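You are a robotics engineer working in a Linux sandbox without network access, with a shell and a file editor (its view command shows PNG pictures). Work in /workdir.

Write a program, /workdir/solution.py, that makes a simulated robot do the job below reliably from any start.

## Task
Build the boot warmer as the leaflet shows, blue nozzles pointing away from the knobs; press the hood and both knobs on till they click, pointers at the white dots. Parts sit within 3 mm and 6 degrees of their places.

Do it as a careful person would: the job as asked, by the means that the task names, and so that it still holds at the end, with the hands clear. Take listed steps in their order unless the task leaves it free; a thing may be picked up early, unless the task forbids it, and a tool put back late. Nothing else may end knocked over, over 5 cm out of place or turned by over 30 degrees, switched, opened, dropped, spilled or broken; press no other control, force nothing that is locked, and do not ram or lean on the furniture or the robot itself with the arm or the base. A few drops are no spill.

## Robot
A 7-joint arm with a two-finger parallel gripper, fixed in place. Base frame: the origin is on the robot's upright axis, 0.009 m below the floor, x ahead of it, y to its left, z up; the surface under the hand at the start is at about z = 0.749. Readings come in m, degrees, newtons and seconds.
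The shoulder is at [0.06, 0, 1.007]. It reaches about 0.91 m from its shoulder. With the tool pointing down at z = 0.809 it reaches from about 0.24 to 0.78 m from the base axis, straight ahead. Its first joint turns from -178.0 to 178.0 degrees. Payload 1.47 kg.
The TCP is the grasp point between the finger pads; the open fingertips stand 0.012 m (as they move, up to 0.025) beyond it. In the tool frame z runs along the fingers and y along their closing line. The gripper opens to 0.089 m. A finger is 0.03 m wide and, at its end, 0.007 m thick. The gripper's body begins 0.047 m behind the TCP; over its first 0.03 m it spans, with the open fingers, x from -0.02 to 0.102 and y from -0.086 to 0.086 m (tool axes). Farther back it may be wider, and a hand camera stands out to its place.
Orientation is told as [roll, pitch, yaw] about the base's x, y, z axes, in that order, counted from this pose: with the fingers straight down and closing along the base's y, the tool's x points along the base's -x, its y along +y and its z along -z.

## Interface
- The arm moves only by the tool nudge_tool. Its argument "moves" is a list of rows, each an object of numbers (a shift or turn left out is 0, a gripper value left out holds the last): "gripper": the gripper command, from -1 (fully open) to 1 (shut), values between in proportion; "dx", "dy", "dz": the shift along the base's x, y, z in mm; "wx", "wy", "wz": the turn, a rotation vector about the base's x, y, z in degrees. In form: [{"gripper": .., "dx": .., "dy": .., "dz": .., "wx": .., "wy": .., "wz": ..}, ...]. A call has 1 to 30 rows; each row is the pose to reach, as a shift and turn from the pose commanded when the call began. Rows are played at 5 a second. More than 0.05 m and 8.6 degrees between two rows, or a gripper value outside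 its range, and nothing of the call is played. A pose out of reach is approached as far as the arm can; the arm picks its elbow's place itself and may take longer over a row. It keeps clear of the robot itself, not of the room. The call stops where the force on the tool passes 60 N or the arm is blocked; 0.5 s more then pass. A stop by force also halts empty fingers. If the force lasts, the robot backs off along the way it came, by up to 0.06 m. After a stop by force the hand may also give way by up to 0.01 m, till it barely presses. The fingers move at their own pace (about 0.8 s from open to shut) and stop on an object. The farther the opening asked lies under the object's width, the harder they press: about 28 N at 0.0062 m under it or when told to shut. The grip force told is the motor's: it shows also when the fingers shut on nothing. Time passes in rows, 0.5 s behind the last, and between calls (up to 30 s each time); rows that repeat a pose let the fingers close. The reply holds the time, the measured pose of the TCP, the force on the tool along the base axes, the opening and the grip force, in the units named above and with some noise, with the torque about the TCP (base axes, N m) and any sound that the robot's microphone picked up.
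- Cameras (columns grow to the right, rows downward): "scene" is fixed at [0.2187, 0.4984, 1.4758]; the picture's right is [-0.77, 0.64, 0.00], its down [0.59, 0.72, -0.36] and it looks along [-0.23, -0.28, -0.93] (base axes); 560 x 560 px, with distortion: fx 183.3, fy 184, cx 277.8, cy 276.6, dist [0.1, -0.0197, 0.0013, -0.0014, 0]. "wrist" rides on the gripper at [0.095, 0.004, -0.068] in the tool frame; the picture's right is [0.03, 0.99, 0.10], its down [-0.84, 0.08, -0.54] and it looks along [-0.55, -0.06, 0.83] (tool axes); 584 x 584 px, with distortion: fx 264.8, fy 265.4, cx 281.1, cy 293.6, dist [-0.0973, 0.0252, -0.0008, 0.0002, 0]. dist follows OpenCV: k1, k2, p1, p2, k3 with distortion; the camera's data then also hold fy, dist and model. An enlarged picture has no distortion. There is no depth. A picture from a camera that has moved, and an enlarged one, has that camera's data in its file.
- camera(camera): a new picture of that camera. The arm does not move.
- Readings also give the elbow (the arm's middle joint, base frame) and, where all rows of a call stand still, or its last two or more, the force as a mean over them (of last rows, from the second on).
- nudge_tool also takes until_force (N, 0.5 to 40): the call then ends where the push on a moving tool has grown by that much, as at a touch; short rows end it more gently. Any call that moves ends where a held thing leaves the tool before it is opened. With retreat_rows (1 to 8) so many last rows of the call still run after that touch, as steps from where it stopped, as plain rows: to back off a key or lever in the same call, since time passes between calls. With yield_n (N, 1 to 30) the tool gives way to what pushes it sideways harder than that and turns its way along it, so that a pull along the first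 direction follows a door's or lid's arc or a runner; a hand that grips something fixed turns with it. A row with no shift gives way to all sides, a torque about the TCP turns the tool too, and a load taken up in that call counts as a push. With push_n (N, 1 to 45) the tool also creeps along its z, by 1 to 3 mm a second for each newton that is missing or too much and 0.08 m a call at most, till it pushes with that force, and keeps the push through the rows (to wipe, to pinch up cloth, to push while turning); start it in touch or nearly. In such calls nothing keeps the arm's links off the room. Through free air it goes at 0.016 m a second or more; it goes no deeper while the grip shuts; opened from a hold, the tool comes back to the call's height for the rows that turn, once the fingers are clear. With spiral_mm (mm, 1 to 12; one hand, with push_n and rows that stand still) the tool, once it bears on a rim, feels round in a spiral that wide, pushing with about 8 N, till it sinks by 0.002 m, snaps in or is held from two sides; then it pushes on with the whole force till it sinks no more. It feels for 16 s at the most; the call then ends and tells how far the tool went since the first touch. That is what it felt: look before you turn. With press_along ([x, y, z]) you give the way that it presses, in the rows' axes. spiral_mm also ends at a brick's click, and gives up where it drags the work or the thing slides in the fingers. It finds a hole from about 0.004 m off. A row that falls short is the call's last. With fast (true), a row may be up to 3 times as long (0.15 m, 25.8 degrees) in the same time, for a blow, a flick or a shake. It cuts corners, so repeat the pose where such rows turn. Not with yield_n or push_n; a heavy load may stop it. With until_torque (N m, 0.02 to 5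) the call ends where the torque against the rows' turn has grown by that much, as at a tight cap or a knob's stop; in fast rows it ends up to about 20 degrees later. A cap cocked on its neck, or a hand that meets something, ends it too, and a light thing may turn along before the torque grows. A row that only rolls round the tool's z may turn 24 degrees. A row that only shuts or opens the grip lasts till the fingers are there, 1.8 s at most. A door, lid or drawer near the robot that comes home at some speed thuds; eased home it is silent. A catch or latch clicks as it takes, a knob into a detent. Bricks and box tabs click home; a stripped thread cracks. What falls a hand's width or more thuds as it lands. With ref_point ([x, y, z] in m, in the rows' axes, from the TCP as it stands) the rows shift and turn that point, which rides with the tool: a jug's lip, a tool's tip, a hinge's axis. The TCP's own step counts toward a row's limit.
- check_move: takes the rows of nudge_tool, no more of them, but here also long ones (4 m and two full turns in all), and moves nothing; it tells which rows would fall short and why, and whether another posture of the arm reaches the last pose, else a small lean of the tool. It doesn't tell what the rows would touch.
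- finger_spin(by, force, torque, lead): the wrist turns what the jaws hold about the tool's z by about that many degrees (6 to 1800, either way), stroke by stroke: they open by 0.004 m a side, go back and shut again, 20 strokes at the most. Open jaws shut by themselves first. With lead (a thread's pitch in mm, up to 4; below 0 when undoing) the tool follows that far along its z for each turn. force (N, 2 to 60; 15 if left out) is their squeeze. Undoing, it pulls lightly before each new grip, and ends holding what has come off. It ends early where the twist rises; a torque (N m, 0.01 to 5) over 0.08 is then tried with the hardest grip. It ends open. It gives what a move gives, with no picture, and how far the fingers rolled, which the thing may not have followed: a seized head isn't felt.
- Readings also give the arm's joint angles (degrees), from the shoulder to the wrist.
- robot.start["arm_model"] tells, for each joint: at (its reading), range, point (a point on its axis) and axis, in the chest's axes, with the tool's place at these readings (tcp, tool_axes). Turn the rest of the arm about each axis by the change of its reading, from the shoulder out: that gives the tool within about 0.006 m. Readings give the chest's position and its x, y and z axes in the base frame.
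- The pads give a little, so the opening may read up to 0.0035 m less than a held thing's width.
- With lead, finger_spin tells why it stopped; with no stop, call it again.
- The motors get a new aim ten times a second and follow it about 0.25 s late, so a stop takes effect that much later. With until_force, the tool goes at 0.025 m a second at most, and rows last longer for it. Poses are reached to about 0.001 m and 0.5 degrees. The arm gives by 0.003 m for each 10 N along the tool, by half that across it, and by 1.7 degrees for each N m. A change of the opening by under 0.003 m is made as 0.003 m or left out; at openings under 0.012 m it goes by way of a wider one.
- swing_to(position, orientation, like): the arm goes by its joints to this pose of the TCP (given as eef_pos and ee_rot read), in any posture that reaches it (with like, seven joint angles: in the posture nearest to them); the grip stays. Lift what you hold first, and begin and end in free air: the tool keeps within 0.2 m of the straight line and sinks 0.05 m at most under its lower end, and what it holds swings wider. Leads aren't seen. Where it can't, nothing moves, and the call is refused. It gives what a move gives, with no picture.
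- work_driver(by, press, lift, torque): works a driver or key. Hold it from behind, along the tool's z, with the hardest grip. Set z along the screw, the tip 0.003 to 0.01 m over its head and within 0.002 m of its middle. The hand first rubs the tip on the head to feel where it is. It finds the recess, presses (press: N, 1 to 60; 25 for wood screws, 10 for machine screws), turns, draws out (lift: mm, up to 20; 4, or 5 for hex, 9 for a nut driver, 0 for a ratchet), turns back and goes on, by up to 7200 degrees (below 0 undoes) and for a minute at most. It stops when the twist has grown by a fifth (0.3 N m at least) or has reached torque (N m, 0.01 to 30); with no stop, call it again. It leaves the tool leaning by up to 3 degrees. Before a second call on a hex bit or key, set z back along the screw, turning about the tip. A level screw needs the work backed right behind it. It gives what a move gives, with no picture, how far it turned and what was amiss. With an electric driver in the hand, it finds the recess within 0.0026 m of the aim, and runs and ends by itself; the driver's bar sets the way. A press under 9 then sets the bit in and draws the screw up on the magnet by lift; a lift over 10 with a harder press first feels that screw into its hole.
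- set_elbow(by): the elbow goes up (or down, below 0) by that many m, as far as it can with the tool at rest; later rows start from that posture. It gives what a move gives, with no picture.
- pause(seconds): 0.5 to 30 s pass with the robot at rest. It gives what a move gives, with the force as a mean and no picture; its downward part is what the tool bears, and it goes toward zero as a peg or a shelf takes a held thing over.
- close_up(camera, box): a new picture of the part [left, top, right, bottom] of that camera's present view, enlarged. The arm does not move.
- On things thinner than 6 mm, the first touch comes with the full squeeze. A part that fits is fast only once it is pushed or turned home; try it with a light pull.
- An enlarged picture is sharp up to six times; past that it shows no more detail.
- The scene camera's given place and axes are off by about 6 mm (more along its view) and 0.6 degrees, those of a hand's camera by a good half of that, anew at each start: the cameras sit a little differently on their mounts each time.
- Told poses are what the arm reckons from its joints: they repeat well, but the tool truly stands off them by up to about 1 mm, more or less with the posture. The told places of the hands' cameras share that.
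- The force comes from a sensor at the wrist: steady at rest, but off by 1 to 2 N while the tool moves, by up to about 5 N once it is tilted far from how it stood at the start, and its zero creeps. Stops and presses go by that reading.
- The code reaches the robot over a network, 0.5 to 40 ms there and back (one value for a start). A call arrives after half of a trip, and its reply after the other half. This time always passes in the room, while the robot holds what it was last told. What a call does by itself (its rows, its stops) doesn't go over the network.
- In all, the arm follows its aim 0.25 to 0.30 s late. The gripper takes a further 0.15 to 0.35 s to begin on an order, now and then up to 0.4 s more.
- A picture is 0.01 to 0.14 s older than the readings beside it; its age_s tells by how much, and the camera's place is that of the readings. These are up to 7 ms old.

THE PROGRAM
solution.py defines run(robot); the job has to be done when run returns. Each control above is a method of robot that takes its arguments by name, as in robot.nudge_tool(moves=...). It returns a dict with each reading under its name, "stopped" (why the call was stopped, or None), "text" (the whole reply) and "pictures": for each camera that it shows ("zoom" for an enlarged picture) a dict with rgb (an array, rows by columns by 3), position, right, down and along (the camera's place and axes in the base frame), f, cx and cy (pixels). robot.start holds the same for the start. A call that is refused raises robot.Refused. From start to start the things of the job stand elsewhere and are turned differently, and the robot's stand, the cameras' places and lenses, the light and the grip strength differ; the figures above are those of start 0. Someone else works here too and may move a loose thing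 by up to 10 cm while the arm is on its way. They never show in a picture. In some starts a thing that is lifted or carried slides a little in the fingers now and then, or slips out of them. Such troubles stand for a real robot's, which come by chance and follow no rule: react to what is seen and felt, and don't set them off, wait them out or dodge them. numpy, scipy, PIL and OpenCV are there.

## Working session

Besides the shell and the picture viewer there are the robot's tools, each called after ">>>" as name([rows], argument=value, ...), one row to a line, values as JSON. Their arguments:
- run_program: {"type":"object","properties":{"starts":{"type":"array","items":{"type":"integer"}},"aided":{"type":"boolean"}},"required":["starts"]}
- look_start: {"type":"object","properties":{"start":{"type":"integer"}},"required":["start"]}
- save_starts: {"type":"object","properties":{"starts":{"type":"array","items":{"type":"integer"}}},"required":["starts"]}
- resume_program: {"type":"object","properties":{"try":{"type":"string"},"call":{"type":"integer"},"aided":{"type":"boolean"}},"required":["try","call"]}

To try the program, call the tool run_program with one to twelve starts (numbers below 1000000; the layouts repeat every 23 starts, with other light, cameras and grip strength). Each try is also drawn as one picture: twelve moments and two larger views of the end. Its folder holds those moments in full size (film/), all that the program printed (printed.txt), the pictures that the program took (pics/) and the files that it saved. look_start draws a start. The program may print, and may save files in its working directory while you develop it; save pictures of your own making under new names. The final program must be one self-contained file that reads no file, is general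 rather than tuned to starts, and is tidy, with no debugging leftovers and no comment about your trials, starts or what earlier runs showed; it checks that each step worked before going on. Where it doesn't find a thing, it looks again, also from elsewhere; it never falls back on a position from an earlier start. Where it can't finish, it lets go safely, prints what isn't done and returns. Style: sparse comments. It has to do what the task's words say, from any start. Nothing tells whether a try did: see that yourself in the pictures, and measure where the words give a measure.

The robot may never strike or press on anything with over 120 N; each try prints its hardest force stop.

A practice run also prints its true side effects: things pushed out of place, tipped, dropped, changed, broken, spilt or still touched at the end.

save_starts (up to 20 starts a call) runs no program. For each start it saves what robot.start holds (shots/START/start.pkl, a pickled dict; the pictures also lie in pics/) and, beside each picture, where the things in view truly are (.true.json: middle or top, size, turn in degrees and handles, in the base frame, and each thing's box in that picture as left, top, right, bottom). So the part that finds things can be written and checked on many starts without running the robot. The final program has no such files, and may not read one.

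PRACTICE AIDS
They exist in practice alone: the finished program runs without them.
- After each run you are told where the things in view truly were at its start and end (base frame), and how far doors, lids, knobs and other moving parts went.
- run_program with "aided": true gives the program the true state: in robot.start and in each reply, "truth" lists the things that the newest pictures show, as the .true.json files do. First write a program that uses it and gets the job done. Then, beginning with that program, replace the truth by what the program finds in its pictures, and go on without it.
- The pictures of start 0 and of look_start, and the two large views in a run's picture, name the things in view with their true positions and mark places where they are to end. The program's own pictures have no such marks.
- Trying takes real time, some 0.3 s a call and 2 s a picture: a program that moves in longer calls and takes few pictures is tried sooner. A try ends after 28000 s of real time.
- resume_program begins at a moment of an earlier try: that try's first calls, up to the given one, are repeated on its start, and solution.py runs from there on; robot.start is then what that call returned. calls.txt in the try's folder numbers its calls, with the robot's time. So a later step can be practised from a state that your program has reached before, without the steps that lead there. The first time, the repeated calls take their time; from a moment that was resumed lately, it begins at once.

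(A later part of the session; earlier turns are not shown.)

```bash
cd /workdir && cat src/a_geom.py src/b_kit.py src/e_plan.py
```

```text
"""Assembles the boot warmer.

The kit's parts are found by fitting their outlines to the pictures. Each one is picked with a
grip planned for reach and clearance, measured in the hand, seated by feel and checked by eye.
"""
import contextlib
import itertools

import cv2
import numpy as np
from scipy.spatial import Delaunay, KDTree
from scipy.spatial.distance import cdist
from scipy.spatial.transform import Rotation

MM = 1e-3
UP = np.array([0.0, 0.0, 1.0])
DOWN_AXES = np.diag([-1.0, 1.0, -1.0])


# ---------------------------------------------------------------- geometry

def frame(origin=(0, 0, 0), axes=None):
    pose = np.eye(4)
    pose[:3, 3] = origin
    if axes is not None:
        pose[:3, :3] = axes
    return pose


def rotation(x=0.0, y=0.0, z=0.0):
    return cv2.Rodrigues(np.radians([x, y, z], dtype=float))[0]


def turn_between(start, end):
    return Rotation.from_matrix(end[:3, :3] @ start[:3, :3].T).as_rotvec(degrees=True)


def upright(origin, yaw=0.0):
    return frame(origin, rotation(z=yaw))


def offset(six):
    """Pose from a shift in mm and a turn in degrees."""
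    return frame(np.asarray(six[:3]) * MM, rotation(*six[3:6]))


def shifted(pose, by):
    return frame(pose[:3, 3] + by, pose[:3, :3])


def apply(pose, points):
    return np.asarray(points) @ pose[:3, :3].T + pose[:3, 3]


def unit(vectors):
    return vectors / (np.linalg.norm(vectors, axis=-1, keepdims=True) + 1e-12)


def wrap(angle):
    return (angle + 180.0) % 360.0 - 180.0


def heading(vector):
    return np.degrees(np.arctan2(vector[..., 1], vector[..., 0]))


def angle_between(a, b):
    return np.degrees(np.arccos(np.clip(unit(a) @ unit(b), -1, 1)))


def distance(a, b):
    return np.linalg.norm(a[:3, 3] - b[:3, 3])


def spaced(start, end, step):
    length = np.linalg.norm(np.subtract(end, start))
    return np.linspace(start, end, int(np.ceil(length / step)) + 1)


def grid(*axes):
    return np.stack(np.meshgrid(*axes, indexing='ij'), -1).reshape(-1, len(axes)).astype(float)


def spokes(count):
    angles = np.arange(count) * 2 * np.pi / count
    return np.c_[np.cos(angles), np.sin(angles), np.zeros(count)]


# ---------------------------------------------------------------- the kit (mm, before scaling)

def lathe(*profile):
    """Slices (centre, axis, radius, slope) of a body with this (radius, height) profile."""
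    slices = []
    for (r0, z0), (r1, z1) in zip(profile, profile[1:]):
        if z1 > z0:
            slope = (r1 - r0) / (z1 - z0)
            slices += [(0, 0, z, 0, 0, 1, r, slope) for r, z in spaced((r0, z0), (r1, z1), 2.0)]
    return slices


def elbow(radius, foot, knee, bend, angle, mouth):
    """Slices of a tube that rises, bends towards +y and runs on straight."""
    slices = lathe((radius, foot), (radius, knee))
    for a in np.radians(np.linspace(0, angle, 20)[1:]):
        centre = np.array([0, bend * (1 - np.cos(a)), knee + bend * np.sin(a)])
        axis = np.array([0, np.sin(a), np.cos(a)])
        slices.append((*centre, *axis, radius, 0))
    return slices + [(*(centre + axis * t), *axis, radius, 0) for t in np.linspace(0, mouth, 9)[1:]]


def circle(radius, z, x=0.0, y=0.0, axis=UP):
    across = spokes(int(np.clip(radius * 3, 16, 60))) @ np.array([(1, 0, 0), np.cross(axis, (1, 0, 0)), axis])
    return np.c_[across * radius + (x, y, z), np.cross(axis, across)]


def line(start, end, step):
    points = spaced(start, end, step)
    return np.c_[points, np.tile(unit(points[-1] - points[0]), (len(points), 1))]


class Shape:
    """A body of round slices and boxes, with the edges that show on it."""

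    def __init__(self, slices, edges, boxes=()):
        self.slices = slices = np.array(slices, float).reshape(-1, 8)
        self.centres, self.axes = slices[:, :3], slices[:, 3:6]
        self.radii, self.slopes = slices[:, 6], slices[:, 7]
        self.sides = np.cross(self.axes, (1, 0, 0))
        self.edges = np.vstack(edges)
        self.boxes = np.array(boxes, float).reshape(-1, 2, 3)

    def hides(self, points, eye, margin=-0.12):
        rays = eye - points
        level = (self.centres * self.axes).sum(1) - points @ self.axes.T
        t = level / (rays @ self.axes.T + 1e-9)
        miss = np.linalg.norm(points[:, None] + t[..., None] * rays[:, None] - self.centres, axis=2)
        hidden = ((t > 1e-3) & (t < 1) & (miss < self.radii + margin)).any(1)
        return hidden | boxes_hide(self.boxes, points, eye, margin)

    def outline(self, eye):
        """Points and tangents of the edges that can be seen from eye."""
        to_eye = eye - self.centres
        a, b = to_eye[:, 0], (to_eye * self.sides).sum(1)
        cosine = (self.radii + self.slopes * (to_eye * self.axes).sum(1)) / (np.hypot(a, b) + 1e-9)
        found = [self.edges]
        for sign in (1, -1):
            phi = np.arctan2(b, a) + sign * np.arccos(np.clip(cosine, -1, 1))
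            out = np.cos(phi)[:, None] * (1, 0, 0) + np.sin(phi)[:, None] * self.sides
            contour = np.c_[self.centres + out * self.radii[:, None], self.axes + out * self.slopes[:, None]]
            found.append(contour[abs(cosine) < 0.95])
        found = np.vstack(found)
        found = found[~self.hides(found[:, :3], eye)]
        return found[:, :3], found[:, 3:]


def boxes_hide(boxes, points, eye, margin):
    rays = (eye - points)[:, None] + 1e-12
    a = (boxes[:, 0] - margin - points[:, None]) / rays
    b = (boxes[:, 1] + margin - points[:, None]) / rays
    enter, leave = np.minimum(a, b).max(2), np.maximum(a, b).min(2)
    return ((enter < leave) & (leave > 1e-3) & (enter < 1)).any(1)


class Band:
    """A stretch of plain cylinder by which a part can be gripped."""

    def __init__(self, start, length, radius, bend=0.0, cost=0.0):
        self.start, self.length, self.radius, self.bend, self.cost = np.array(start), length, radius, bend, cost

    def pose(self, size):
        return frame(self.start * size, rotation(x=-self.bend))


class Kind:
    """A sort of part: its shape, where it can be gripped and how it sits."""

    def __init__(self, name, colour, profile, edges, band, sunk, entry, extra=(), keyed=False, clicks=False):
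        self.name = name
        self.colour = colour
        self.shape = Shape(lathe(*profile) + list(extra), edges)
        self.radius = max(r for r, _ in profile)
        self.bands = [Band((0, 0, band[0]), band[1] - band[0], self.radius)]
        self.sunk = sunk      # how deep it stands in its socket; below 0, how far it may slide home by itself
        self.entry = entry    # height of its foot where it meets its seat
        self.keyed = keyed    # its +y has to point along the base's +y
        self.clicks = clicks
        shape = self.shape
        rings = np.r_[0:len(shape.radii):2, -1]
        self.skin = np.vstack(
            [circle(shape.radii[i], shape.centres[i, 2], 0, shape.centres[i, 1], shape.axes[i])[::2, :3] for i in rings]
            + [shape.centres[[0, -1]]])
        self.height = self.skin[:, 2].max()
        self.middle = np.array([0, 0, self.height / 2])
        inner = np.linspace(0, len(shape.radii) - 1, 11).astype(int)[1:-1]
        self.core = shape.centres[inner] + 0.5 * shape.radii[inner, None] * spokes(9)[np.arange(9) * 4 % 9]


def make_knob(name, colour):
    profile = [(14.75, 0), (14.75, 16.4), (13.25, 17.9)]
    pointer = [line((x, 2.5, 18), (x, 12.5, 18), 1.0) for x in (-1.4, 1.4)]
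    return Kind(name, colour, profile, [circle(*p) for p in profile] + pointer, (0, 16.4), 0, 12, keyed=True, clicks=True)


def make_boot():
    tube = elbow(17.35, 26, 26, 26, 70, 20)
    _, y, z, *axis = tube[-1][:6]
    edges = [circle(19, 0), circle(19, 26)] + [circle(r, z, 0, y, np.array(axis)) for r in (14.6, 17.35)]
    boot = Kind('boot nozzle', 'blue', [(19, 0), (19, 26)], edges, (0, 26), -10, 18, extra=tube, keyed=True)
    boot.bands.append(Band(tube[-9][:3], 20, 17.35, bend=70, cost=2.5))
    return boot


def circles(*pairs):
    return [circle(*pair) for pair in pairs]


FILTER = Kind('air filter', 'grey or yellow', [(19, 0), (19.9, 1), (19.9, 35), (19, 36)],
              circles((19.9, 1), (19.9, 32), (19.9, 35)), (1, 35), 13, 13)
HOOD = Kind('filter hood', 'grey', [(27.9, 0), (27.9, 40), (25.95, 42)],
            circles((24.5, 0), (27.9, 0), (27.9, 40), (25.95, 42)), (0, 40), 0, 36, clicks=True)
CARTRIDGE = Kind('scent cartridge', 'green', [(11.92, 0), (11.92, 36), (9.95, 38)],
                 circles((11.92, 0), (11.92, 36), (9.95, 38)), (0, 36), 15, 15)
TIMER = make_knob('timer knob', 'grey')
HEAT = make_knob('heat knob', 'red')
KNOBS = (TIMER, HEAT)
PIPE = Kind('air pipe', 'grey', [(19, 0), (19, 75), (14.6, 75), (14.6, 91.5), (13.1, 93)],
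            circles((15, 0), (19, 0), (19, 75), (14.6, 91.5), (11.38, 93)), (0, 75), 0, 18)
GLOVE = Kind('glove nozzle', 'orange', [(18.92, 0), (18.92, 24), (12.15, 73), (7.95, 81)],
             circles((18.92, 0), (18.92, 24), (7.95, 81)), (0, 24), 0, 18)
BOOT = make_boot()

DECK = 56.0
PIPE_STEP = 75.0
SPIGOTS = (-105, -35, 35, 105)

# The leaflet's steps; each is a list of (kind, seat on the base).
STEPS = [
    [(FILTER, (-105, -42, DECK))],
    [(HOOD, (-105, -42, DECK))],
    [(CARTRIDGE, (-28, -42, DECK))],
    [(TIMER, (48, -42, DECK)), (HEAT, (113, -42, DECK))],
    [(PIPE, (x, 42, DECK)) for x in SPIGOTS],
    [(GLOVE, (x, 42, DECK + PIPE_STEP)) for x in SPIGOTS[1:3]],
    [(PIPE, (x, 42, DECK + PIPE_STEP)) for x in SPIGOTS[::3]],
    [(BOOT, (x, 42, DECK + 2 * PIPE_STEP)) for x in SPIGOTS[::3]],
]
SEATS = [seat for step in STEPS for seat in step]

# Round things on the deck: x, y, outer radius, top.
BOSSES = [(x, 42, 14.6, 74) for x in SPIGOTS] + [(-105, -42, 24, 68), (-28, -42, 16, 70), (48, -42, 3, 68), (113, -42, 3, 68)]


def assembly(seats=(), casing=False):
    """The shape of the base with these seats filled; the casing's rounded edges only serve to find it."""
    edges = [circle(11.35, 74, x, 42) for x in SPIGOTS]
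    edges += [circle(14.85, 56, -105, -42), circle(20.55, 65.8, -105, -42), circle(12.5, 69.3, -28, -42)]
    for x in (48, 113):
        edges += [circle(11.9, 56.3, x, -42), circle(3.03, 56.45, x, -20), circle(3.03, 66.6, x, -42)]
    if casing:
        corners = np.array([(-1, -1), (1, -1), (1, 1), (-1, 1)]) * (147.8, 82.8)
        edges += [line((*a, z), (*b, z), 5.0)[2:-2] for a, b in zip(corners, np.roll(corners, 1, 0)) for z in (1.5, 53.4)]
    edges += [kind.shape.edges + np.r_[place, np.zeros(3)] for kind, place in seats]
    slices = [(x, y, z, 0, 0, 1, r, 1e3) for x, y, r, top in BOSSES[6:] for z in range(57, top - 2)]
    slices += [kind.shape.slices + np.r_[place, np.zeros(5)] for kind, place in seats]
    return Shape(np.vstack(slices), edges, [[(-147.8, -82.8, 1.5), (147.8, 82.8, 53.4)]])


BASE = assembly(casing=True)
RED_DISC = np.array([113, -42, DECK])
BASE_SKIN = np.vstack(
    [grid(np.linspace(-150, 150, 39), np.linspace(-85, 85, 23), [DECK]),
     grid(np.linspace(-150, 150, 39), [-85, 85], [8, 24, 40]), grid([-150, 150], np.linspace(-85, 85, 23), [8, 24, 40])]
    + [spokes(16) * r + (x, y, z) for x, y, r, top in BOSSES for z in (top - 6, top)])


def on_leaflet(across, up):
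    """A point of the leaning sheet, from fractions of its width and height."""
    return np.stack([(across - 0.5) * 408, up * 144, 3 + up * 249], -1)


def make_leaflet():
    rules = [(0, 0, 1, 0), (0, 1, 1, 1), (0, 0, 0, 1), (1, 0, 1, 1), (0.26, 0.03, 0.26, 0.9), (0.5, 0.32, 0.5, 0.9),
             (0.74, 0.32, 0.74, 0.9), (0.02, 0.32, 0.98, 0.32), (0.02, 0.61, 0.98, 0.61)]
    panel = [(0.657, 0.04, 0.943, 0.04), (0.657, 0.267, 0.943, 0.267), (0.657, 0.04, 0.657, 0.267), (0.943, 0.04, 0.943, 0.267)]
    return Shape([], [line(on_leaflet(*r[:2]), on_leaflet(*r[2:]), step) for group, step in ((rules, 16), (panel, 6)) for r in group])


LEAFLET = make_leaflet()
LEAFLET_FACE = on_leaflet(*grid(np.linspace(0, 1, 30), np.linspace(0, 1, 22)).T)
LEAFLET_SKIN = np.vstack([LEAFLET_FACE * 1.04 - (0, 10, 0), LEAFLET_FACE[::3] * (1.04, -0.6, 1.04) + (0, 236, 0)])


# ---------------------------------------------------------------- planning

TABLE_GUESS = 0.745
OVER_PARTS = 0.12       # nothing loose stands this high
LIFT = 0.03             # how far a part is raised before it is carried
HOVER = 0.028           # from a held part's foot to its seat while both are measured
STAND_OFF = 0.06        # from a grip to where the hand looks at the part
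TILTS = (*range(-165, -60, 15), *range(-60, 61, 10), *range(75, 181, 15))
STEEP = 0.45            # the fingers always point down by at least this much
NO_GRIP_YET = 9.0       # the cost of a push after which the part still can't be gripped
NO_LOAD = np.zeros((0, 3))
SPINS = np.array([upright((0, 0, 0), angle) for angle in range(0, 360, 15)])


class Bench:
    """What is known of the table and of the things on it."""

    def __init__(self, kin):
        self.kin = kin
        self.base = None
        self.scale = 1.0
        self.leaflet = None
        self.level = TABLE_GUESS
        self.footings = []      # where things have stood; the table spans at least these
        self.loose = []
        self.filled = []

    def on_base(self, local):
        return apply(sized(self.base, self.scale), local)

    def seat_pose(self, seat):
        return frame(self.on_base(seat[1]), self.base[:3, :3])

    def seated(self, seat):
        return Part(seat[0], self.seat_pose(seat), self.scale)

    def parts(self):
        return self.loose + [self.seated(seat) for seat in self.filled]

    def has_room_for(self, part):
        """False for a supposed part that coincides with another one or with a socket of the base."""
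        x, y, z = apply(np.linalg.inv(sized(self.base, self.scale)), part.middle)
        sunk = any(np.hypot(x - bx, y - by) < radius - 3 and z < top for bx, by, radius, top in BOSSES)
        return not sunk and not any(part.overlaps(other) for other in self.loose)

    def places(self, step, near, far, sweep):
        """A grid on the table, within these distances from the shoulder and this angle from the base."""
        places = disc(far, step) + np.r_[self.kin.shoulder[:2], self.level]
        radius, bearing = self.kin.polar(places)
        return places[(radius > near) & (abs(wrap(bearing - self.kin.polar(self.base[:3, 3])[1])) < sweep)]

    def obstacles(self, but=None):
        points = [0.09 * spokes(24) + self.kin.point_at(0, 0, self.level + z) for z in np.arange(0, 0.36, 0.03)]
        points += [0.04 * spokes(12) + MAST + z * UP for z in self.level + np.arange(0, 0.8, 0.03)]
        if self.base is not None:
            points.append(self.on_base(BASE_SKIN))
        if self.leaflet is not None:
            points.append(apply(self.leaflet, LEAFLET_SKIN))
        return np.vstack(points + [part.skin for part in self.parts() if part is not but])

    def clearance(self, poses, joints, boxes, but=None, load=NO_LOAD):
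        """The room, up to 3 cm, that hand, forearm and load (points in the tool's frame) have at each pose."""
< truncated lines 355-366 >
....vstack([spaced(links[3], links[5], 0.06), apply(pose, [(0, 0, -0.22), (0, 0, -0.3)])])
            room[i] = min(room[i], hand.min(initial=0.03), cdist(limb, tall).min() - 0.07)
            if tree:
                room[i] = min(room[i], tree.query(apply(pose, load), distance_upper_bound=0.04)[0].min() - 4 * MM)
        return room

    def rate(self, poses, boxes, but=None):
        """What it costs to work at each pose; inf where it can't be done."""
        costs = np.where(poses[:, 2, 2] < -STEEP, 0.0, np.inf)
        for stage, share in ((poses, 0.6), (backed_off(poses), 0.2), (frame(STAND_OFF * UP) @ poses, 0.2)):
            some = np.flatnonzero(np.isfinite(costs))
            joints, strain = self.kin.solve(stage[some])
            costs[some] += share * strain
            some, joints = some[np.isfinite(strain)], joints[np.isfinite(strain)]
            if len(some):
                room = self.clearance(stage[some], joints, boxes, but)
                costs[some] += np.where(room > 1.5 * MM, share * 7 * MM / np.maximum(room, MM), np.inf)
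        return costs

    def route(self, start, joints, goal, boxes, load):
        """The lowest clear way: the poses that lead up, the joint angles of the sweep, and the poses that lead down."""
        spans = {(0, 1): 0, (0, 0.6): 0.12, (0.46, 0.6): 0.14, (0, 0.48): 0.16, (0, 0.38): 0.19}
        options = sorted(itertools.product(np.arange(OVER_PARTS, 0.46, 0.035), spans), key=lambda option: option[0] + spans[option[1]])
        for margin, (height, span) in itertools.product((0.012, 0.003), options):
            rising = self.ascent(start, height, span, margin, boxes, load)
            falling = rising and self.ascent(goal, height, span, margin, boxes, load)
            if falling:
                (up, first), (down, last) = rising, falling
                first[6] = joints[6] + wrap(first[6] - joints[6])
                sweep = spaced(first, last, 2)
                if self.clearance(self.kin.forward(sweep)[0], sweep, boxes, load=load).min() > margin:
                    return up, sweep, down[::-1]
        raise NoWay('there is no clear way')

    def lowered(self, path, ends, boxes, load):
        """The path brought as far down as ample room allows, so that a load has not far to fall; ends lie before and behind it."""
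        heights = lowest(path, boxes, load)
        floor = np.full(len(path), self.level + LIFT)
        for i, end in zip((0, -1), ends):
            floor[i] = heights[i] - (path[i] - end)[2, 3] * (np.linalg.norm((path[i] - end)[:2, 3]) < 0.003)
        need, free = heights.copy(), np.flatnonzero(heights > floor)
        while len(free):
            lower = np.maximum(need[free] - 0.015, floor[free])
            poses = np.array([shifted(path[i], (z - heights[i]) * UP) for i, z in zip(free, lower)])
            joints, strain = self.kin.solve(poses)
            clear = np.isfinite(strain) & (self.clearance(poses, joints, boxes, load=load) > 0.02)
            need[free[clear]] = lower[clear]
            free = free[clear & (lower > floor[free])]
        need = np.minimum(np.maximum.accumulate(need), np.maximum.accumulate(need[::-1])[::-1])
        need = (need - 0.8 * cdist(path[:, :2, 3], path[:, :2, 3])).max(1)
        return [shifted(pose, min(by, 0) * UP) for pose, by in zip(path, need - heights)]

    def ascent(self, end, height, span, margin, boxes, load):
        """Poses that lift the hand above this height and into this span of radii, and the last joint angles; or None."""
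        radius, bearing = self.kin.polar(end[:3, 3])
        rise = max(self.level + height - lowest(end[None], boxes, load)[0], 0)
        tops = [frame(self.kin.point_at(np.clip(radius, *span) + step, bearing, end[2, 3] + rise), end[:3, :3])
                for step in (0, -0.02, 0.03, -0.05, 0.07, -0.09, -0.14, -0.2)]
        if distance(tops[0], end) < MM:
            return [end], self.kin.solve(end)[0][0]
        corners = [corner for corner, _ in self.kin.reachable([shifted(end, rise * share * UP) for share in (1, 0.7, 0.4)])]
        for top, joints in self.kin.reachable(tops)[:1]:
            for corner in corners + [end]:
                points = np.r_[spaced(end[:3, 3], corner[:3, 3], 0.012), spaced(corner[:3, 3], top[:3, 3], 0.012)]
                poses = np.array([frame(point, end[:3, :3]) for point in points])
                room = self.clearance(poses, np.tile(joints, (len(poses), 1)), boxes, load=load)
                if room.min() > min(room[0] - 2 * MM, margin):
                    return [corner] * bool(min(distance(corner, end), distance(corner, top)) > 0.005) + [top], joints
        return None

    def over_table(self, points):
        return Delaunay(np.array(self.footings)[:, :2]).find_simplex(points[..., :2]) >= 0

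    def free_spots(self, part):
        """Bare places within easy reach, roomiest first."""
        spots = self.places(0.015, 0.36, 0.7, 70)
        spots = spots[self.over_table(spots)]
        room = cdist(spots[:, :2], self.obstacles(part)[::4, :2]).min(1)
        spots, room = spots[room > 0.05], room[room > 0.05]
        merit = np.minimum(room, 0.13) - 0.05 * np.linalg.norm(spots - part.middle, axis=1) - 0.3 * abs(self.kin.polar(spots)[0] - 0.55)
        return [spots[i] for i in peaks(spots, merit, 0.1, 4)]


def lowest(poses, boxes, load):
    return (np.r_[box_corners(boxes).reshape(-1, 3), load] @ poses[:, 2, :3].T + poses[:, 2, 3]).min(0)


def width_of(part):
    return 2 * part.kind.radius * part.scale * MM


def working_boxes(part):
    return hand_boxes(width_of(part) + FINGER_PLAY, width_of(part))


def backed_off(poses):
    return poses @ frame((0, 0, -STAND_OFF))


def holds_on(part, band, floor):
    """Yields (cost, hold, spin): the tool stands at band.pose @ SPINS[spin] @ hold in the part's frame.

    The fingers stay clear of what the part rests on, and above floor in the part's own frame.
    """
    size = part.scale * MM
    tip = fingertip(width_of(part))
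    corners = box_corners(working_boxes(part)[:2]).reshape(-1, 3)
    spun = band.pose(size) @ SPINS
    skins = [apply(np.linalg.inv(pose), part.kind.skin[::2] * size) for pose in spun]
    ground = part.skin[:, 2].min()
    for tilt in TILTS:
        axes = tool_axes(0, tilt)
        places = grid(np.arange(-30, 31, 2), [0], np.arange(-30, band.length + 36)) * MM
        local = (np.arange(0, band.length * size, MM)[:, None] * UP - places[:, None]) @ axes
        bite = tip - local[..., 2]
        touching = (abs(local[..., 0]) < PAD_HALF_WIDTH - 3 * MM) & (bite > MM) & (bite < PAD_LENGTH)
        places, local, bite, touching = (a[touching.sum(1) >= 5] for a in (places, local, bite, touching))
        aside = (local[..., 0] * touching).sum(1) / touching.sum(1)
        cost = (band.cost + (9 / touching.sum(1)) ** 2 + 2 * (aside / PAD_HALF_WIDTH) ** 2
                + (5 * MM / (bite * touching).max(1)) ** 2 + min(abs(tilt) / 45, 1.5) ** 2 * (1 + 2 * part.kind.clicks))
        x, _, z = (places @ axes).T
        for spin in np.flatnonzero((part.pose @ spun)[:, 2, :3] @ axes[:, 2] < -STEEP):
            pose, skin = spun[spin], skins[spin] @ axes
            room = np.minimum(*(places @ up[:3] + (corners @ axes.T @ up[:3]).min() + up[3] - under
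                                for up, under in ((pose[2], floor), ((part.pose @ pose)[2], ground))))
            bulge = skin[abs(skin[:, 1]) > band.radius * size + 0.2 * MM]
            pinched = ((abs(bulge[:, 0] - x[:, None]) < PAD_HALF_WIDTH + 2 * MM) & (bulge[:, 2] - z[:, None] < tip + 2 * MM)).any(1)
            fits = np.flatnonzero((room > 2.5 * MM) & (z - skin[:, 2].min() < PALM - 3 * MM) & ~pinched)
            for i in {fits[np.argmin(cost[fits] + 2 * MM / room[fits] - shy * room[fits])] for shy in (4, 120) if len(fits)}:
                yield cost[i], frame(places[i], axes), spin


def grips_on(part, floor):
    """Each grip's cost, the tool's pose in the part's frame, and that pose without its spin."""
    return [(cost, band.pose(part.scale * MM) @ SPINS[spin] @ hold, hold)
            for band in part.kind.bands for cost, hold, spin in holds_on(part, band, floor)]


class Way:
    """Poses to which a part may be brought, best first; floor is how far down the part the fingers may reach."""

    def __init__(self, goals, floor, keyed, final=False):
        self.goals, self.floor, self.keyed, self.final = goals, floor, keyed, final


def ways(bench, part, seat):
    """Yields the way to the seat, if there is one, then those to places where the part can be gripped anew."""
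    def laid(spot, yaw, tip, lift):
        axes = rotation(z=bench.kin.polar(spot)[1] + yaw) @ rotation(y=tip)
        return shifted(resting(kind, axes, part.scale), spot + lift)

    kind, goal = part.kind, bench.seat_pose(seat) if seat else bench.base
    lifts = np.outer((0, 5, 10), MM * UP)
    if seat:
        goals = [shifted(goal, lift) for lift in lifts] if kind.sunk < 0 else [goal]
        yield Way(goals, kind.sunk * part.scale * MM, kind.keyed, final=True)
    spots, bent = bench.free_spots(part), kind is BOOT
    if not spots:
        return
    turns = np.array(sorted(range(-180, 180, 30), key=abs))
    yaws = turns + heading(goal[:3, 0]) - bench.kin.polar(goal[:3, 3])[1] if bent else [0]
    yield Way([laid(spot, yaw, 0, 0) for spot in spots for yaw in yaws], 0, bent)
    attitudes = [(yaw, tip) for tip in (15, 30) for yaw in turns] if kind in KNOBS else [(yaw, 0) for yaw in yaws]
    yield Way([laid(spot, *attitude, lift) for lift in lifts for attitude in attitudes for spot in spots], -10 * MM, bent)
    for tip in ([-92 * np.sign(part.pose[2, 0])] if bent else [90, 180]):
        places = [(spot, turn, tip) for spot in spots for turn in (turns if tip < 180 else [0])]
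        sample = Part(kind, laid(*places[0], 0), part.scale)
        grips = np.array([grip for _, grip, _ in grips_on(sample, -10 * MM if tip < 180 else -1)])
        grips = grips[(sample.pose @ grips)[:, 2, 2] > -0.9]
        grips = grips[::len(grips) // 30 + 1]
        costs = np.array([bench.rate(laid(*place, 0) @ grips, working_boxes(part), part).min() for place in places])
        yield Way([laid(*places[i], lift) for i in np.argsort(costs) if costs[i] < np.inf for lift in lifts], -1, bent)


def best_way(bench, part, seat, plan, awkward):
    """The most direct way whose plan costs less than awkward, or else the cheapest; with that plan."""
    least, best = np.inf, (None, None)
    for way in ways(bench, part, seat):
        cost, found = plan(way)
        if cost < least - 1:
            least, best = cost, (way, found)
        if least < (awkward if way.final and not part.restaged else np.inf):
            break
    return best


def plan_grip(bench, part, way):
    """The cost and the grip for the way's first goal that the part can be brought to; (inf, None) if none."""
    boxes = working_boxes(part)
    options = grips_on(part, way.floor)
    if not options:
        return np.inf, None
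    costs, grips, holds = map(np.array, zip(*options))
    costs = costs + bench.rate(part.pose @ grips, boxes, part)
    costs, grips, holds = (a[np.isfinite(costs)] for a in (costs, grips, holds))
    if not len(costs):
        return np.inf, None
    if way.keyed:
        puts, which = grips[:, None], np.arange(len(grips))
    else:
        holds, which = np.unique(holds, axis=0, return_inverse=True)
        puts = SPINS @ holds[:, None]
    for goal in way.goals:
        total = costs + bench.rate(goal @ puts.reshape(-1, 4, 4), boxes, part).reshape(len(puts), -1).min(1)[which.ravel()]
        if np.isfinite(total).any():
            return total.min(), grips[total.argmin()]
    return np.inf, None


def plan_end(bench, part, grip, way):
    """The cost and the part's pose for the way's first goal that this grip allows; (inf, None) if none."""
    for goal in way.goals:
        ends = goal @ (SPINS[:1] if way.keyed else SPINS)
        costs = bench.rate(ends @ grip, working_boxes(part), part)
        if np.isfinite(costs).any():
            return costs.min(), ends[costs.argmin()]
    return np.inf, None


def plan_shove(bench, part):
    """The cost, start and stroke of the best push with shut fingers towards a place where the part can be gripped."""
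    grips = np.array([grip for _, grip, _ in grips_on(part, -1)]).reshape(-1, 4, 4)
    grips = grips[::len(grips) // 40 + 1]
    others = bench.obstacles(part)
    others = others[(others[:, 2] < part.skin[:, 2].max()) & (others[:, 2] > part.skin[:, 2].min() + 3 * MM)]
    options = []
    for way in spokes(24) @ bench.base[:3, :3].T:
        starts, costs = pushing_poses(bench, part, way)
        for step in range(1, 21):
            by = way * step * 0.01
            moved = Part(part.kind, shifted(part.pose, by), part.scale)
            if moved.holds(others).any() or not len(starts):
                break
            if step % 2 == 0:
                costs = np.maximum(costs, bench.rate(frame(by) @ starts, hand_boxes(0), part))
                starts, costs = starts[np.isfinite(costs)], costs[np.isfinite(costs)]
            if step % 4 == 0 and len(starts) and bench.over_table(moved.middle):
                after = bench.rate(moved.pose @ grips, working_boxes(part), part).min(initial=NO_GRIP_YET)
                room = min(cdist(moved.skin[::9], others).min(), 0.04)
                options.append((after + 0.3 * costs.min() + 0.08 * step + 30 * (0.04 - room), starts[costs.argmin()], by))
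    return min(options, key=lambda option: option[0], default=(np.inf, None, None))


def pushing_poses(bench, part, way):
    """The best few poses in which the shut fingers stand just behind the part, and their costs."""
    boxes, skin, poses = hand_boxes(0), part.skin[::5], []
    centre = skin.mean(0)
    outward = rotation(z=bench.kin.polar(centre)[1])
    leans = [outward @ rotation(x=x, y=y) @ outward.T for x, y in ((0, 0), (0, -25), (0, -50), (0, 20), (25, 0), (-25, 0))]
    for z, turn, lean in itertools.product((skin[:, 2].min() + 0.005, centre[2]), range(0, 360, 45), leans):
        pose = frame(centre, lean @ tool_axes(heading(way) + turn)) @ frame(-fingertip(0) * UP)
        pose = shifted(pose, (z - lowest(pose[None], boxes, NO_LOAD)[0]) * UP)
        for _ in range(20):
            local = apply(np.linalg.inv(pose), skin)
            gap = box_distance(boxes, np.c_[local[:, 0], abs(local[:, 1]), local[:, 2]]).min()
            if gap > 4 * MM and (centre - apply(pose, fingertip(0) * UP)) @ way > 0.015:
                poses.append(pose)
                break
            pose = shifted(pose, -way * 0.004)
    poses = np.reshape([shifted(pose, aside * np.cross(UP, way)) for aside in (0, 0.008, -0.008) for pose in poses], (-1, 4, 4))
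    costs = bench.rate(poses, boxes) + 3 * (1 + poses[:, 2, 2]) + 50 * (lowest(poses, boxes, NO_LOAD) - skin[:, 2].min())
    costs[len(costs) // 3:] += 1
    best = [i for i in np.argsort(costs)[:10] if costs[i] < np.inf]
    return poses[best], costs[best]
```

```bash
cd /workdir && cat src/c_vision.py
```

```text
# ---------------------------------------------------------------- seeing

# How far a fit may shift (mm) and turn (degrees) a part.
STANDING = (3, 3, 0.3, 0.2, 0.2, 10)
FREE = (3, 3, 3, 8, 8, 8)


def camera_pose(picture):
    axes = np.c_[picture['right'], picture['down'], picture['along']]
    return frame(picture['position'], Rotation.from_matrix(axes).as_matrix())


def sized(pose, scale):
    """Maps a shape's millimetres into the world."""
    return pose @ np.diag([scale * MM] * 3 + [1])


class Lens:
    def __init__(self, picture):
        self.focal = np.array([picture['f'], picture.get('fy', picture['f'])])
        self.centre = np.array([picture['cx'], picture['cy']])
        self.dist = picture.get('dist')
        self.size = np.array(picture['rgb'].shape[1::-1])

    def project(self, local):
        flat = np.clip(local[..., :2] / np.maximum(local[..., 2:], 1e-3), -8, 8)
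        if self.dist is not None:
            k1, k2, p1, p2, k3 = self.dist
            r2 = np.minimum((flat ** 2).sum(-1, keepdims=True), 3.5)
            flat = flat * (1 + r2 * (k1 + r2 * (k2 + r2 * k3)) + 2 * (flat @ (p2, p1))[..., None]) + r2 * (p2, p1)
        return flat * self.focal + self.centre


class View:
    """A picture, with the camera's place corrected by its mounting error."""

    def __init__(self, picture, error=np.eye(4), hand=(), warmth=0.7):
        self.lens = Lens(picture)
        self.told = camera_pose(picture)
        self.image = cv2.GaussianBlur(picture['rgb'].astype(np.float32), (0, 0), 0.7) + 14
        self.tone = np.log(self.image)
        self.hand = hand        # corners of the boxes that block the view
        self.warmth = warmth    # red over blue of the table top
        self.cache = {}
        self.correct(error)

    def correct(self, error):
        self.pose = self.told @ error
        self.inverse = np.linalg.inv(self.pose)
        self.eye = self.pose[:3, 3]
        self.clear = np.zeros(self.tone.shape[:2], np.uint8)
        self.clear[3:-3, 3:-3] = 1
        for corners in self.hand:
            self.cover(corners)

    def project(self, points):
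        return self.lens.project(apply(self.inverse, points))

    def pixel(self, points):
        """The size of a pixel at these points."""
        return np.maximum(apply(self.inverse, points)[..., 2], 0.02) / self.lens.focal[0]

    def at(self, image, pixels):
        index = np.clip(pixels + 0.5, 0, self.lens.size - 1).astype(int)
        return image[index[..., 1], index[..., 0]]

    def sees(self, points):
        return self.at(self.clear, self.project(points)) > 0

    def on_level(self, pixels, z):
        """The points at height z that these pixels show."""
        (fx, fy), (cx, cy) = self.lens.focal, self.lens.centre
        flat = cv2.undistortPoints(np.array(pixels, float)[:, None], np.array([[fx, 0, cx], [0, fy, cy], [0, 0, 1]]), self.lens.dist)
        rays = np.c_[flat[:, 0], np.ones(len(flat))] @ self.pose[:3, :3].T
        return self.eye + rays * (z - self.eye[2]) / np.minimum(rays[:, 2:], -1e-3)

    def shows(self, colour, points):
        """Which of the points show this colour, and which show at all."""
        if colour not in self.cache:
            red, blue = self.tone[..., 0] - self.tone[..., 1], self.tone[..., 2] - self.tone[..., 1]
            grey = (red - blue < 0.8 * self.warmth) & (red - blue > -0.45) & (abs(red + blue) < 0.4)
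            self.cache.update({
                'blue': blue - red > 0.4,
                'green': (red < -0.15) & (blue < -0.15),
                'red': (red > 0.3) & (red + blue > 0.15),
                'orange': (red > 0.22) & (blue < -0.25) & (red - blue > max(0.7, self.warmth)),
                'grey': grey,
                'grey or yellow': grey | ((abs(red) < 0.35) & (blue < -0.3 - red))})
        pixels = self.project(points)
        seen = self.at(self.clear, pixels) > 0
        return self.at(self.cache[colour], pixels) & seen, seen

    def cover(self, points):
        """Marks what lies behind the hull of these points as hidden."""
        local = apply(self.inverse, points)
        if (local[:, 2] > 0.005).all():
            cv2.fillConvexPoly(self.clear, cv2.convexHull(self.lens.project(local).astype(np.int32)), 0)

    def grain(self, blur):
        """Direction of the edges, as vectors of the doubled angle that saturate with contrast."""
        blur = round(max(blur, 0.5) * 2) / 2
        if blur not in self.cache:
            tone = cv2.GaussianBlur(self.tone, (0, 0), 0.3 + blur / 4)
            gx, gy = (cv2.Sobel(tone, -1, *d, scale=1 / 8) for d in ((1, 0), (0, 1)))
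            tensor = np.dstack([(gx * gx - gy * gy).sum(2), 2 * (gx * gy).sum(2), (gx * gx + gy * gy).sum(2)])
            tensor = cv2.GaussianBlur(tensor / np.sqrt(tensor[..., 2:] + 1e-3), (0, 0), blur)
            self.cache[blur] = tensor[..., :2] / (tensor[..., 2:] + 0.1 / (1 + blur))
        return self.cache[blur]

    def trace(self, shape, model):
        """A shape's visible edge points, with their pixels, their normals and the length of edge that each stands for."""
        points, tangents = shape.outline(apply(np.linalg.inv(model), self.eye))
        pixels = self.project(apply(model, points))
        along = self.project(apply(model, points + 0.1 * tangents)) - pixels
        return points, pixels, unit(along)[:, ::-1] * (1, -1), np.linalg.norm(along, axis=1)

    def edges_near(self, pixels, normals, reach):
        """For each pixel, how far along its normal the best edge lies, and how clear it is."""
        steps = np.arange(-np.ceil(reach.max()) - 1, np.ceil(reach.max()) + 1.1, 0.5)
        probe = (pixels[:, None] + steps[:, None] * normals[:, None]).astype(np.float32)
        aside = (normals[:, None, ::-1] * (1, -1)).astype(np.float32)
        left, right = (cv2.remap(self.image, probe + d, None, cv2.INTER_CUBIC, borderMode=cv2.BORDER_REPLICATE)
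                       for d in (aside, -aside))
        level = (left + right) / 2
        change = level[:, 2:] - level[:, :-2]
        across = np.linalg.norm(change, axis=2)
        lengthwise = np.linalg.norm(left - right, axis=2)[:, 2:-2] / 2
        low, mid, high = across[:, :-2], across[:, 1:-1], across[:, 2:]
        contrast = np.linalg.norm(change[:, 1:-1] / level[:, 2:-2], axis=2)
        clarity = contrast ** 2 / (contrast ** 2 + 0.04 ** 2) * ((mid >= low) & (mid > high) & (lengthwise < 0.6 * mid))
        where = steps[2:-2] + 0.25 * (high - low) / np.maximum(2 * mid - low - high, 1e-6)
        clarity *= abs(steps[2:-2]) <= np.ceil(reach[:, None])
        best = (clarity * contrast ** 0.3 * np.exp(-(steps[2:-2] / reach[:, None]) ** 2)).argmax(1)
        rows = np.arange(len(pixels))
        return np.clip(where[rows, best], -2 * reach, 2 * reach), clarity[rows, best] * self.at(self.clear, pixels)


def scan(view, shape, model, shifts, slack, angle=0.1):
    """How well the outline matches at each shift of the model, give or take slack; one outline serves for this angle of view."""
    scores = np.zeros(len(shifts))
    tile = angle * np.linalg.norm(model[:3, 3] + shifts.mean(0) - view.eye)
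    _, tiles = np.unique(np.round(shifts / tile) @ (1, 1e3, 1e6), return_inverse=True)
    field = view.grain(0.7 * slack / view.pixel(model[:3, 3] + shifts.mean(0))) * view.clear[..., None]
    for t in range(tiles.max() + 1):
        group = np.flatnonzero(tiles == t)
        points, _, normals, _ = view.trace(shape, shifted(model, shifts[group].mean(0)))
        some = slice(None, None, len(points) // 70 + 1)
        nx, ny = normals[some].T
        found = view.at(field, view.project(apply(model, points[some]) + shifts[group, None]))
        scores[group] = (found[..., 0] @ (nx * nx - ny * ny) + found[..., 1] @ (2 * nx * ny)) / max(len(nx), 1)
    return scores


def align(shape, views, models, spread, reach):
    """Fits parameters x, expected to be 0 +- spread, so that the shape at models(x) lies on each view's edges."""
    spread = np.array(spread, float)
    x = np.zeros(len(spread))
    for reach in [reach] + [max(reach * 0.6 ** i, 1.5) for i in range(int(np.log(max(reach, 2)) * 2) + 1)]:
        matches = []
        for view, model in zip(views, models(x)):
            points, pixels, normals, lengths = view.trace(shape, model)
            depth = view.pixel(apply(model, points))
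            depth /= depth.mean()
            where, clarity = view.edges_near(pixels, normals, reach / depth)
            share = np.minimum(lengths * depth / np.percentile(lengths * depth, 70), 1)
            matches.append((view, points, pixels + where[:, None] * normals, normals * depth[:, None], clarity * share))
        clarity = np.concatenate([match[4] for match in matches])

        def misses(x):
            return np.concatenate([((view.project(apply(model, points)) - edge) * normals).sum(1)
                                   for (view, points, edge, normals, _), model in zip(matches, models(x))])

        miss = misses(x)
        slope = np.array([misses(x + step) - miss for step in np.eye(len(x)) * 1e-3]).T * 1e3
        step = np.zeros(len(x))
        for soft in (1, 0.6, 0.4, 0.33):
            weight = clarity / (1 + ((miss + slope @ step) / (soft * reach)) ** 2) / (4 + reach)
            step = -np.linalg.solve(slope.T @ (slope * weight[:, None]) + np.diag(spread ** -2),
                                    slope.T @ (weight * miss) + x / spread ** 2)
        x += step
    return x


def support(view, shape, model, slack=0.3 * MM):
    """The share of the unhidden outline that lies on edges, and the share that is unhidden."""
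    points, pixels, normals, lengths = view.trace(shape, model)
    reach = np.maximum(1.0, slack / view.pixel(apply(model, points)))
    where, clarity = view.edges_near(pixels, normals, reach)
    seen = view.at(view.clear, pixels)
    return (clarity * (abs(where) < reach)) @ lengths / (seen @ lengths + 1e-9), seen.mean()


def agreement(views, shape, model, slack):
    """How well the pictures bear the model out, from 0 to 1."""
    fit, seen = np.transpose([support(view, shape, model, slack) for view in views])
    return fit @ seen / (seen.sum() + 0.05)


def peaks(points, scores, apart, count):
    """Indices of the best points that keep their distance from better ones."""
    left, best = np.argsort(-scores), []
    while len(left) and len(best) < count:
        best.append(left[0])
        left = left[np.linalg.norm(points[left] - points[left[0]], axis=1) > apart]
    return best


def disc(radius, step):
    ticks = np.arange(-int(radius / step), int(radius / step) + 1) * step
    points = grid(ticks, ticks, [0])
    return points[np.linalg.norm(points, axis=1) <= radius * 1.001]


def slide(pose, x):
    """The pose shifted by x[:3] mm and turned by x[3] degrees about the vertical."""
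    return frame(pose[:3, 3] + x[:3] * MM, rotation(z=x[3]) @ pose[:3, :3])


def fit_base(view, pose, scale, slack):
    """The base's pose and size from one picture, and how well it fits."""
    options = []
    shifts = disc(slack, slack / 3)
    for turn, size in itertools.product((-150 * slack, 0, 150 * slack), (1 - 3 * slack, 1, 1 + 3 * slack)):
        turned = pose @ upright((0, 0, 0), turn)
        scores = scan(view, BASE, sized(turned, scale * size), shifts, slack / 3)
        options.append((scores.max(), shifted(turned, shifts[scores.argmax()]), scale * size))
    _, pose, scale = max(options, key=lambda option: option[0])
    x = align(BASE, [view], lambda x: [sized(slide(pose, x), scale * (1 + x[4] / 100))], (9, 9, 0.01, 4, 4),
              max(3, slack / 3 / view.pixel(pose[:3, 3])))
    pose, scale = slide(pose, x), scale * (1 + x[4] / 100)
    fit, seen = support(view, BASE, sized(pose, scale), 1.5 * MM)
    return pose, scale, fit * min(1, seen / 0.6)


def spot_base(view, level):
    """Looks for the base round each red spot; its rough pose and size, or None."""
    redness = view.tone[..., 0] - view.tone[..., 1:].max(2)
    contrast = redness - cv2.medianBlur(np.clip(redness * 100 + 100, 0, 255).astype(np.uint8), 31) / 100 + 1
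    count, _, stats, centres = cv2.connectedComponentsWithStats(((contrast > 0.25) & (view.clear > 0)).astype(np.uint8))
    spots = view.on_level(centres, level + DECK * MM)
    deck = grid((-135, -70, 0, 80, 135), (-8, 12), [DECK])
    options = []
    for spot, area in zip(spots[1:], stats[1:, cv2.CC_STAT_AREA]):
        if not 8 * MM < np.sqrt(area) * view.pixel(spot) < 32 * MM or np.linalg.norm(spot[:2]) > 1.0:
            continue
        for yaw, scale in itertools.product(range(0, 360, 4), (0.94, 1.0, 1.06)):
            pose = upright(spot, yaw) @ frame(-RED_DISC * scale * MM)
            if view.shows('grey', apply(sized(pose, scale), deck))[0].mean() >= 0.7:
                options.append((scan(view, BASE, sized(pose, scale), np.zeros((1, 3)), 7 * MM)[0], pose, scale))
    options.sort(key=lambda option: -option[0])
    fits = [fit_base(view, pose, scale, 8 * MM) for _, pose, scale in options[:3]]
    pose, scale, fit = max(fits, key=lambda f: f[2], default=(None, None, 0))
    return (pose, scale) if fit > 0.55 else None


def spot_leaflet(views, places):
    """The leaflet's sized pose, found by its dark panel and its rules, or None."""
    dark = on_leaflet(*grid((0.67, 0.8, 0.93), (0.05, 0.15)).T) * MM
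    light = on_leaflet(*grid((0.3, 0.58, 0.635, 0.97), (0.06, 0.22)).T) * MM
    options = []
    for yaw in range(0, 360, 4):
        axes = rotation(z=yaw)
        near = places[unit(places[:, :2]) @ axes[:2, 1] > 0.3]
        for view in views:
            shade = view.at(view.tone[..., 1], view.project(near[:, None] + np.r_[dark, light] @ axes.T))
            good = near[np.sort(shade[:, 6:], 1)[:, 1] - np.sort(shade[:, :6], 1)[:, 3] > 0.45]
            if len(good):
                scores = scan(view, LEAFLET, sized(frame(axes=axes), 1), good, 10 * MM)
                options.append((scores.max(), frame(good[scores.argmax()], axes)))
    fits = [fit_leaflet(views, pose) for _, pose in sorted(options, key=lambda option: -option[0])[:4]]
    fit, model = max(fits, key=lambda f: f[0], default=(0, None))
    return model if fit > 0.3 else None


def fit_leaflet(views, pose):
    def model(x):
        return sized(slide(pose, x), 1 + x[4] / 100)

    found = model(align(LEAFLET, views, lambda x: [model(x)] * len(views), (15, 15, 1, 4, 3), 8))
    return agreement(views, LEAFLET, found, 4 * MM), found


class Part:
    def __init__(self, kind, pose, scale):
        self.kind = kind
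        self.pose = pose
        self.scale = scale
        self.handled = False
        self.restaged = False

    def points(self, local):
        return apply(sized(self.pose, self.scale), local)

    @property
    def skin(self):
        return self.points(self.kind.skin)

    @property
    def middle(self):
        return self.points(self.kind.middle)

    @property
    def tilt(self):
        return angle_between(self.pose[:3, 2], UP)

    def overlaps(self, other):
        a, b = self.kind.shape, other.kind.shape
        gaps = np.linalg.norm(self.points(a.centres[3:-3, None]) - other.points(b.centres[3:-3]), axis=2)
        return (gaps < 0.7 * self.scale * MM * (a.radii[3:-3, None] + b.radii[3:-3])).any()

    def holds(self, points):
        """Which of the points lie well inside the part."""
        shape = self.kind.shape
        local = apply(np.linalg.inv(sized(self.pose, self.scale)), points)
        inside = np.linalg.norm(local - self.kind.middle, axis=1) < 60
        rays = local[inside, None] - shape.centres[2:-2]
        inside[inside] = ((abs((rays * shape.axes[2:-2]).sum(2)) < 1.5) & (np.linalg.norm(rays, axis=2) < shape.radii[2:-2] - 3)).any(1)
        return inside

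    def error(self, goal):
        """How far the part stands beside and above the goal, and how far it is turned where that matters."""
        error = np.linalg.inv(goal) @ self.pose
        return np.linalg.norm(error[:2, 3]), error[2, 3], heading(error[:3, 0]) * self.kind.keyed

    def stands_on(self, goal):
        aside, rise, _ = self.error(goal)
        return aside < 0.006 and self.tilt < 25 and abs(rise) < self.kind.entry * self.scale * MM

    def fit(self, views, spread, slack, axes=np.eye(3)):
        """Moves the part onto the pictures' edges; spread tells its freedom along and about these axes."""
        views = [view for view in views if view.sees(self.skin).mean() > 0.2]
        if views:
            pivot = frame(self.middle, axes)
            local = np.linalg.inv(pivot) @ self.pose
            reach = max(2.0, slack / np.mean([view.pixel(self.middle) for view in views]))
            x = align(self.kind.shape, views, lambda x: [sized(pivot @ offset(x) @ local, self.scale)] * len(views), spread, reach)
            self.pose = pivot @ offset(x) @ local

    def slide_onto(self, views, poses, shifts):
        """Takes the best of these poses at the best of these shifts."""
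        scores = np.array([sum(scan(view, self.kind.shape, sized(pose, self.scale), shifts, MM) for view in views) for pose in poses])
        i, j = np.unravel_index(scores.argmax(), scores.shape)
        self.pose = shifted(poses[i], shifts[j])

    def flipped(self):
        return Part(self.kind, self.pose @ frame(self.kind.height * self.scale * MM * UP, rotation(y=180)), self.scale)

    def top_tones(self, views, radii):
        """The brightness on 90 spokes of the top at these radii, or None if no view faces the top."""
        probes = self.points(spokes(90)[:, None] * np.array(radii)[:, None] + (0, 0, self.kind.height))
        tones = [np.median(view.at(view.tone, view.project(probes))[..., 1:], (1, 2)) for view in views
                 if view.sees(probes).all() and angle_between(view.eye - self.middle, self.pose[:3, 2]) < 70]
        return np.mean(tones, 0) if tones else None

    def pointer(self, views):
        """How clearly a white line shows on a knob's top, and the pose with +y along that line."""
        white = self.top_tones(views, range(6, 12))
        if white is None:
            return 0.15, self.pose
        ridge = np.mean([np.roll(white - np.maximum(np.roll(white, 8), np.roll(white, -8)), i) for i in range(-2, 3)], 0)
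        return ridge.max(), self.pose @ upright((0, 0, 0), 4 * ridge.argmax() - 90)

    def vents(self, views):
        """How clearly the ring of dark holes shows on a cartridge's top, and the pose."""
        ring = self.top_tones(views, [5.9])
        return 0.4 if ring is None else np.ptp(np.percentile(ring, (20, 80))), self.pose

    def find_top(self, views, spread):
        """Decides which end is the top, for parts whose ends look much alike, and where a pointer points."""
        other = self.flipped()
        if self.kind in (*KNOBS, CARTRIDGE):
            mark = Part.pointer if self.kind in KNOBS else Part.vents
            self.pose = max(mark(self, views), mark(other, views), key=lambda found: found[0])[1]
            self.fit(views, spread, MM)
        elif self.kind in (HOOD, PIPE):
            other.fit(views, spread, 2 * MM)
            if other.match(views, 0.5 * MM) > self.match(views, 0.5 * MM):
                self.pose = other.pose
        elif self.kind is FILTER and self.tilt > 100:
            self.pose = other.pose

    def match(self, views, slack):
        return agreement(views, self.kind.shape, sized(self.pose, self.scale), slack)


def resting(kind, axes, scale):
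    """The pose of a part with these axes that lies on z = 0 with its middle over the origin."""
    return frame(-scale * MM * np.r_[(axes @ kind.middle)[:2], (kind.skin @ axes[2]).min()], axes)


def lying(kind):
    """The ways a part lies by itself on a level top."""
    tips = {BOOT: (0, -92, 92), GLOVE: (0, 96), PIPE: (0, 90, 180)}.get(kind, (0, 90))
    return [rotation(y=tip) for tip in tips] + [rotation(x=-61)] * (kind is BOOT)


def leaning(kind):
    """The ways it may lean on other things."""
    tips = range(15, 180 if kind.height > 50 else 91, 15)
    if kind is not BOOT:
        return [rotation(y=tip) for tip in tips]
    return [rotation(y=tip) @ rotation(z=roll) for tip in tips[1::2] for roll in range(0, 360, 30)]


def sightings(views, kind, scale, places, attitudes, count):
    """Likely poses of such a part resting on one of these places, each with its match."""
    def coloured(points):
        hits, seen = zip(*(view.shows(kind.colour, points) for view in views))
        return np.array(hits), np.array(seen)

    parts, scores = [], []
    spread, angle = (FREE, 0.25) if len(attitudes) > 1 else (STANDING, 0.1)
    for attitude in attitudes:
        hits, seen = coloured(places + apply(sized(resting(kind, attitude, scale), scale), kind.middle))
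        likely = places[hits.sum(0) > 0.55 * seen.sum(0)]
        for yaw in range(0, 360, 12 if kind is BOOT or abs(attitude[2, 2]) < 0.999 else 360):
            pose = resting(kind, rotation(z=yaw) @ attitude, scale)
            hits, seen = coloured(likely[:, None] + apply(sized(pose, scale), kind.core))
            good = (hits.sum((0, 2)) > 0.65 * seen.sum((0, 2))) & (hits.sum((0, 2)) > 8)
            seen, total = seen[:, good].mean(2), np.zeros(good.sum())
            for view, share in zip(views, seen):
                if share.any():
                    total[share > 0] += scan(view, kind.shape, sized(pose, scale), likely[good][share > 0], 3 * MM, angle)
            total /= seen.sum(0) + 0.7
            for i in peaks(likely[good], total, 0.02, count):
                parts.append(Part(kind, shifted(pose, likely[good][i]), scale))
                scores.append(total[i])
    ends = np.array([part.points(kind.core[[0, -1]]).ravel() for part in parts])
    parts = [parts[i] for i in peaks(ends, np.array(scores), 0.03, count)]
    for part in parts:
        part.fit(views, spread, 4 * MM)
    return [(part.match(views, 1.2 * MM), part) for part in parts]


def choose(candidates, wanted, least):
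    """The best matching parts that don't overlap, and the kinds still wanted after that."""
    chosen, wanted = [], list(wanted)
    for match, part in sorted(candidates, key=lambda candidate: -candidate[0]):
        if match > least and part.kind in wanted and not any(part.overlaps(other) for other in chosen):
            chosen.append(part)
            wanted.remove(part.kind)
    return chosen, wanted
```

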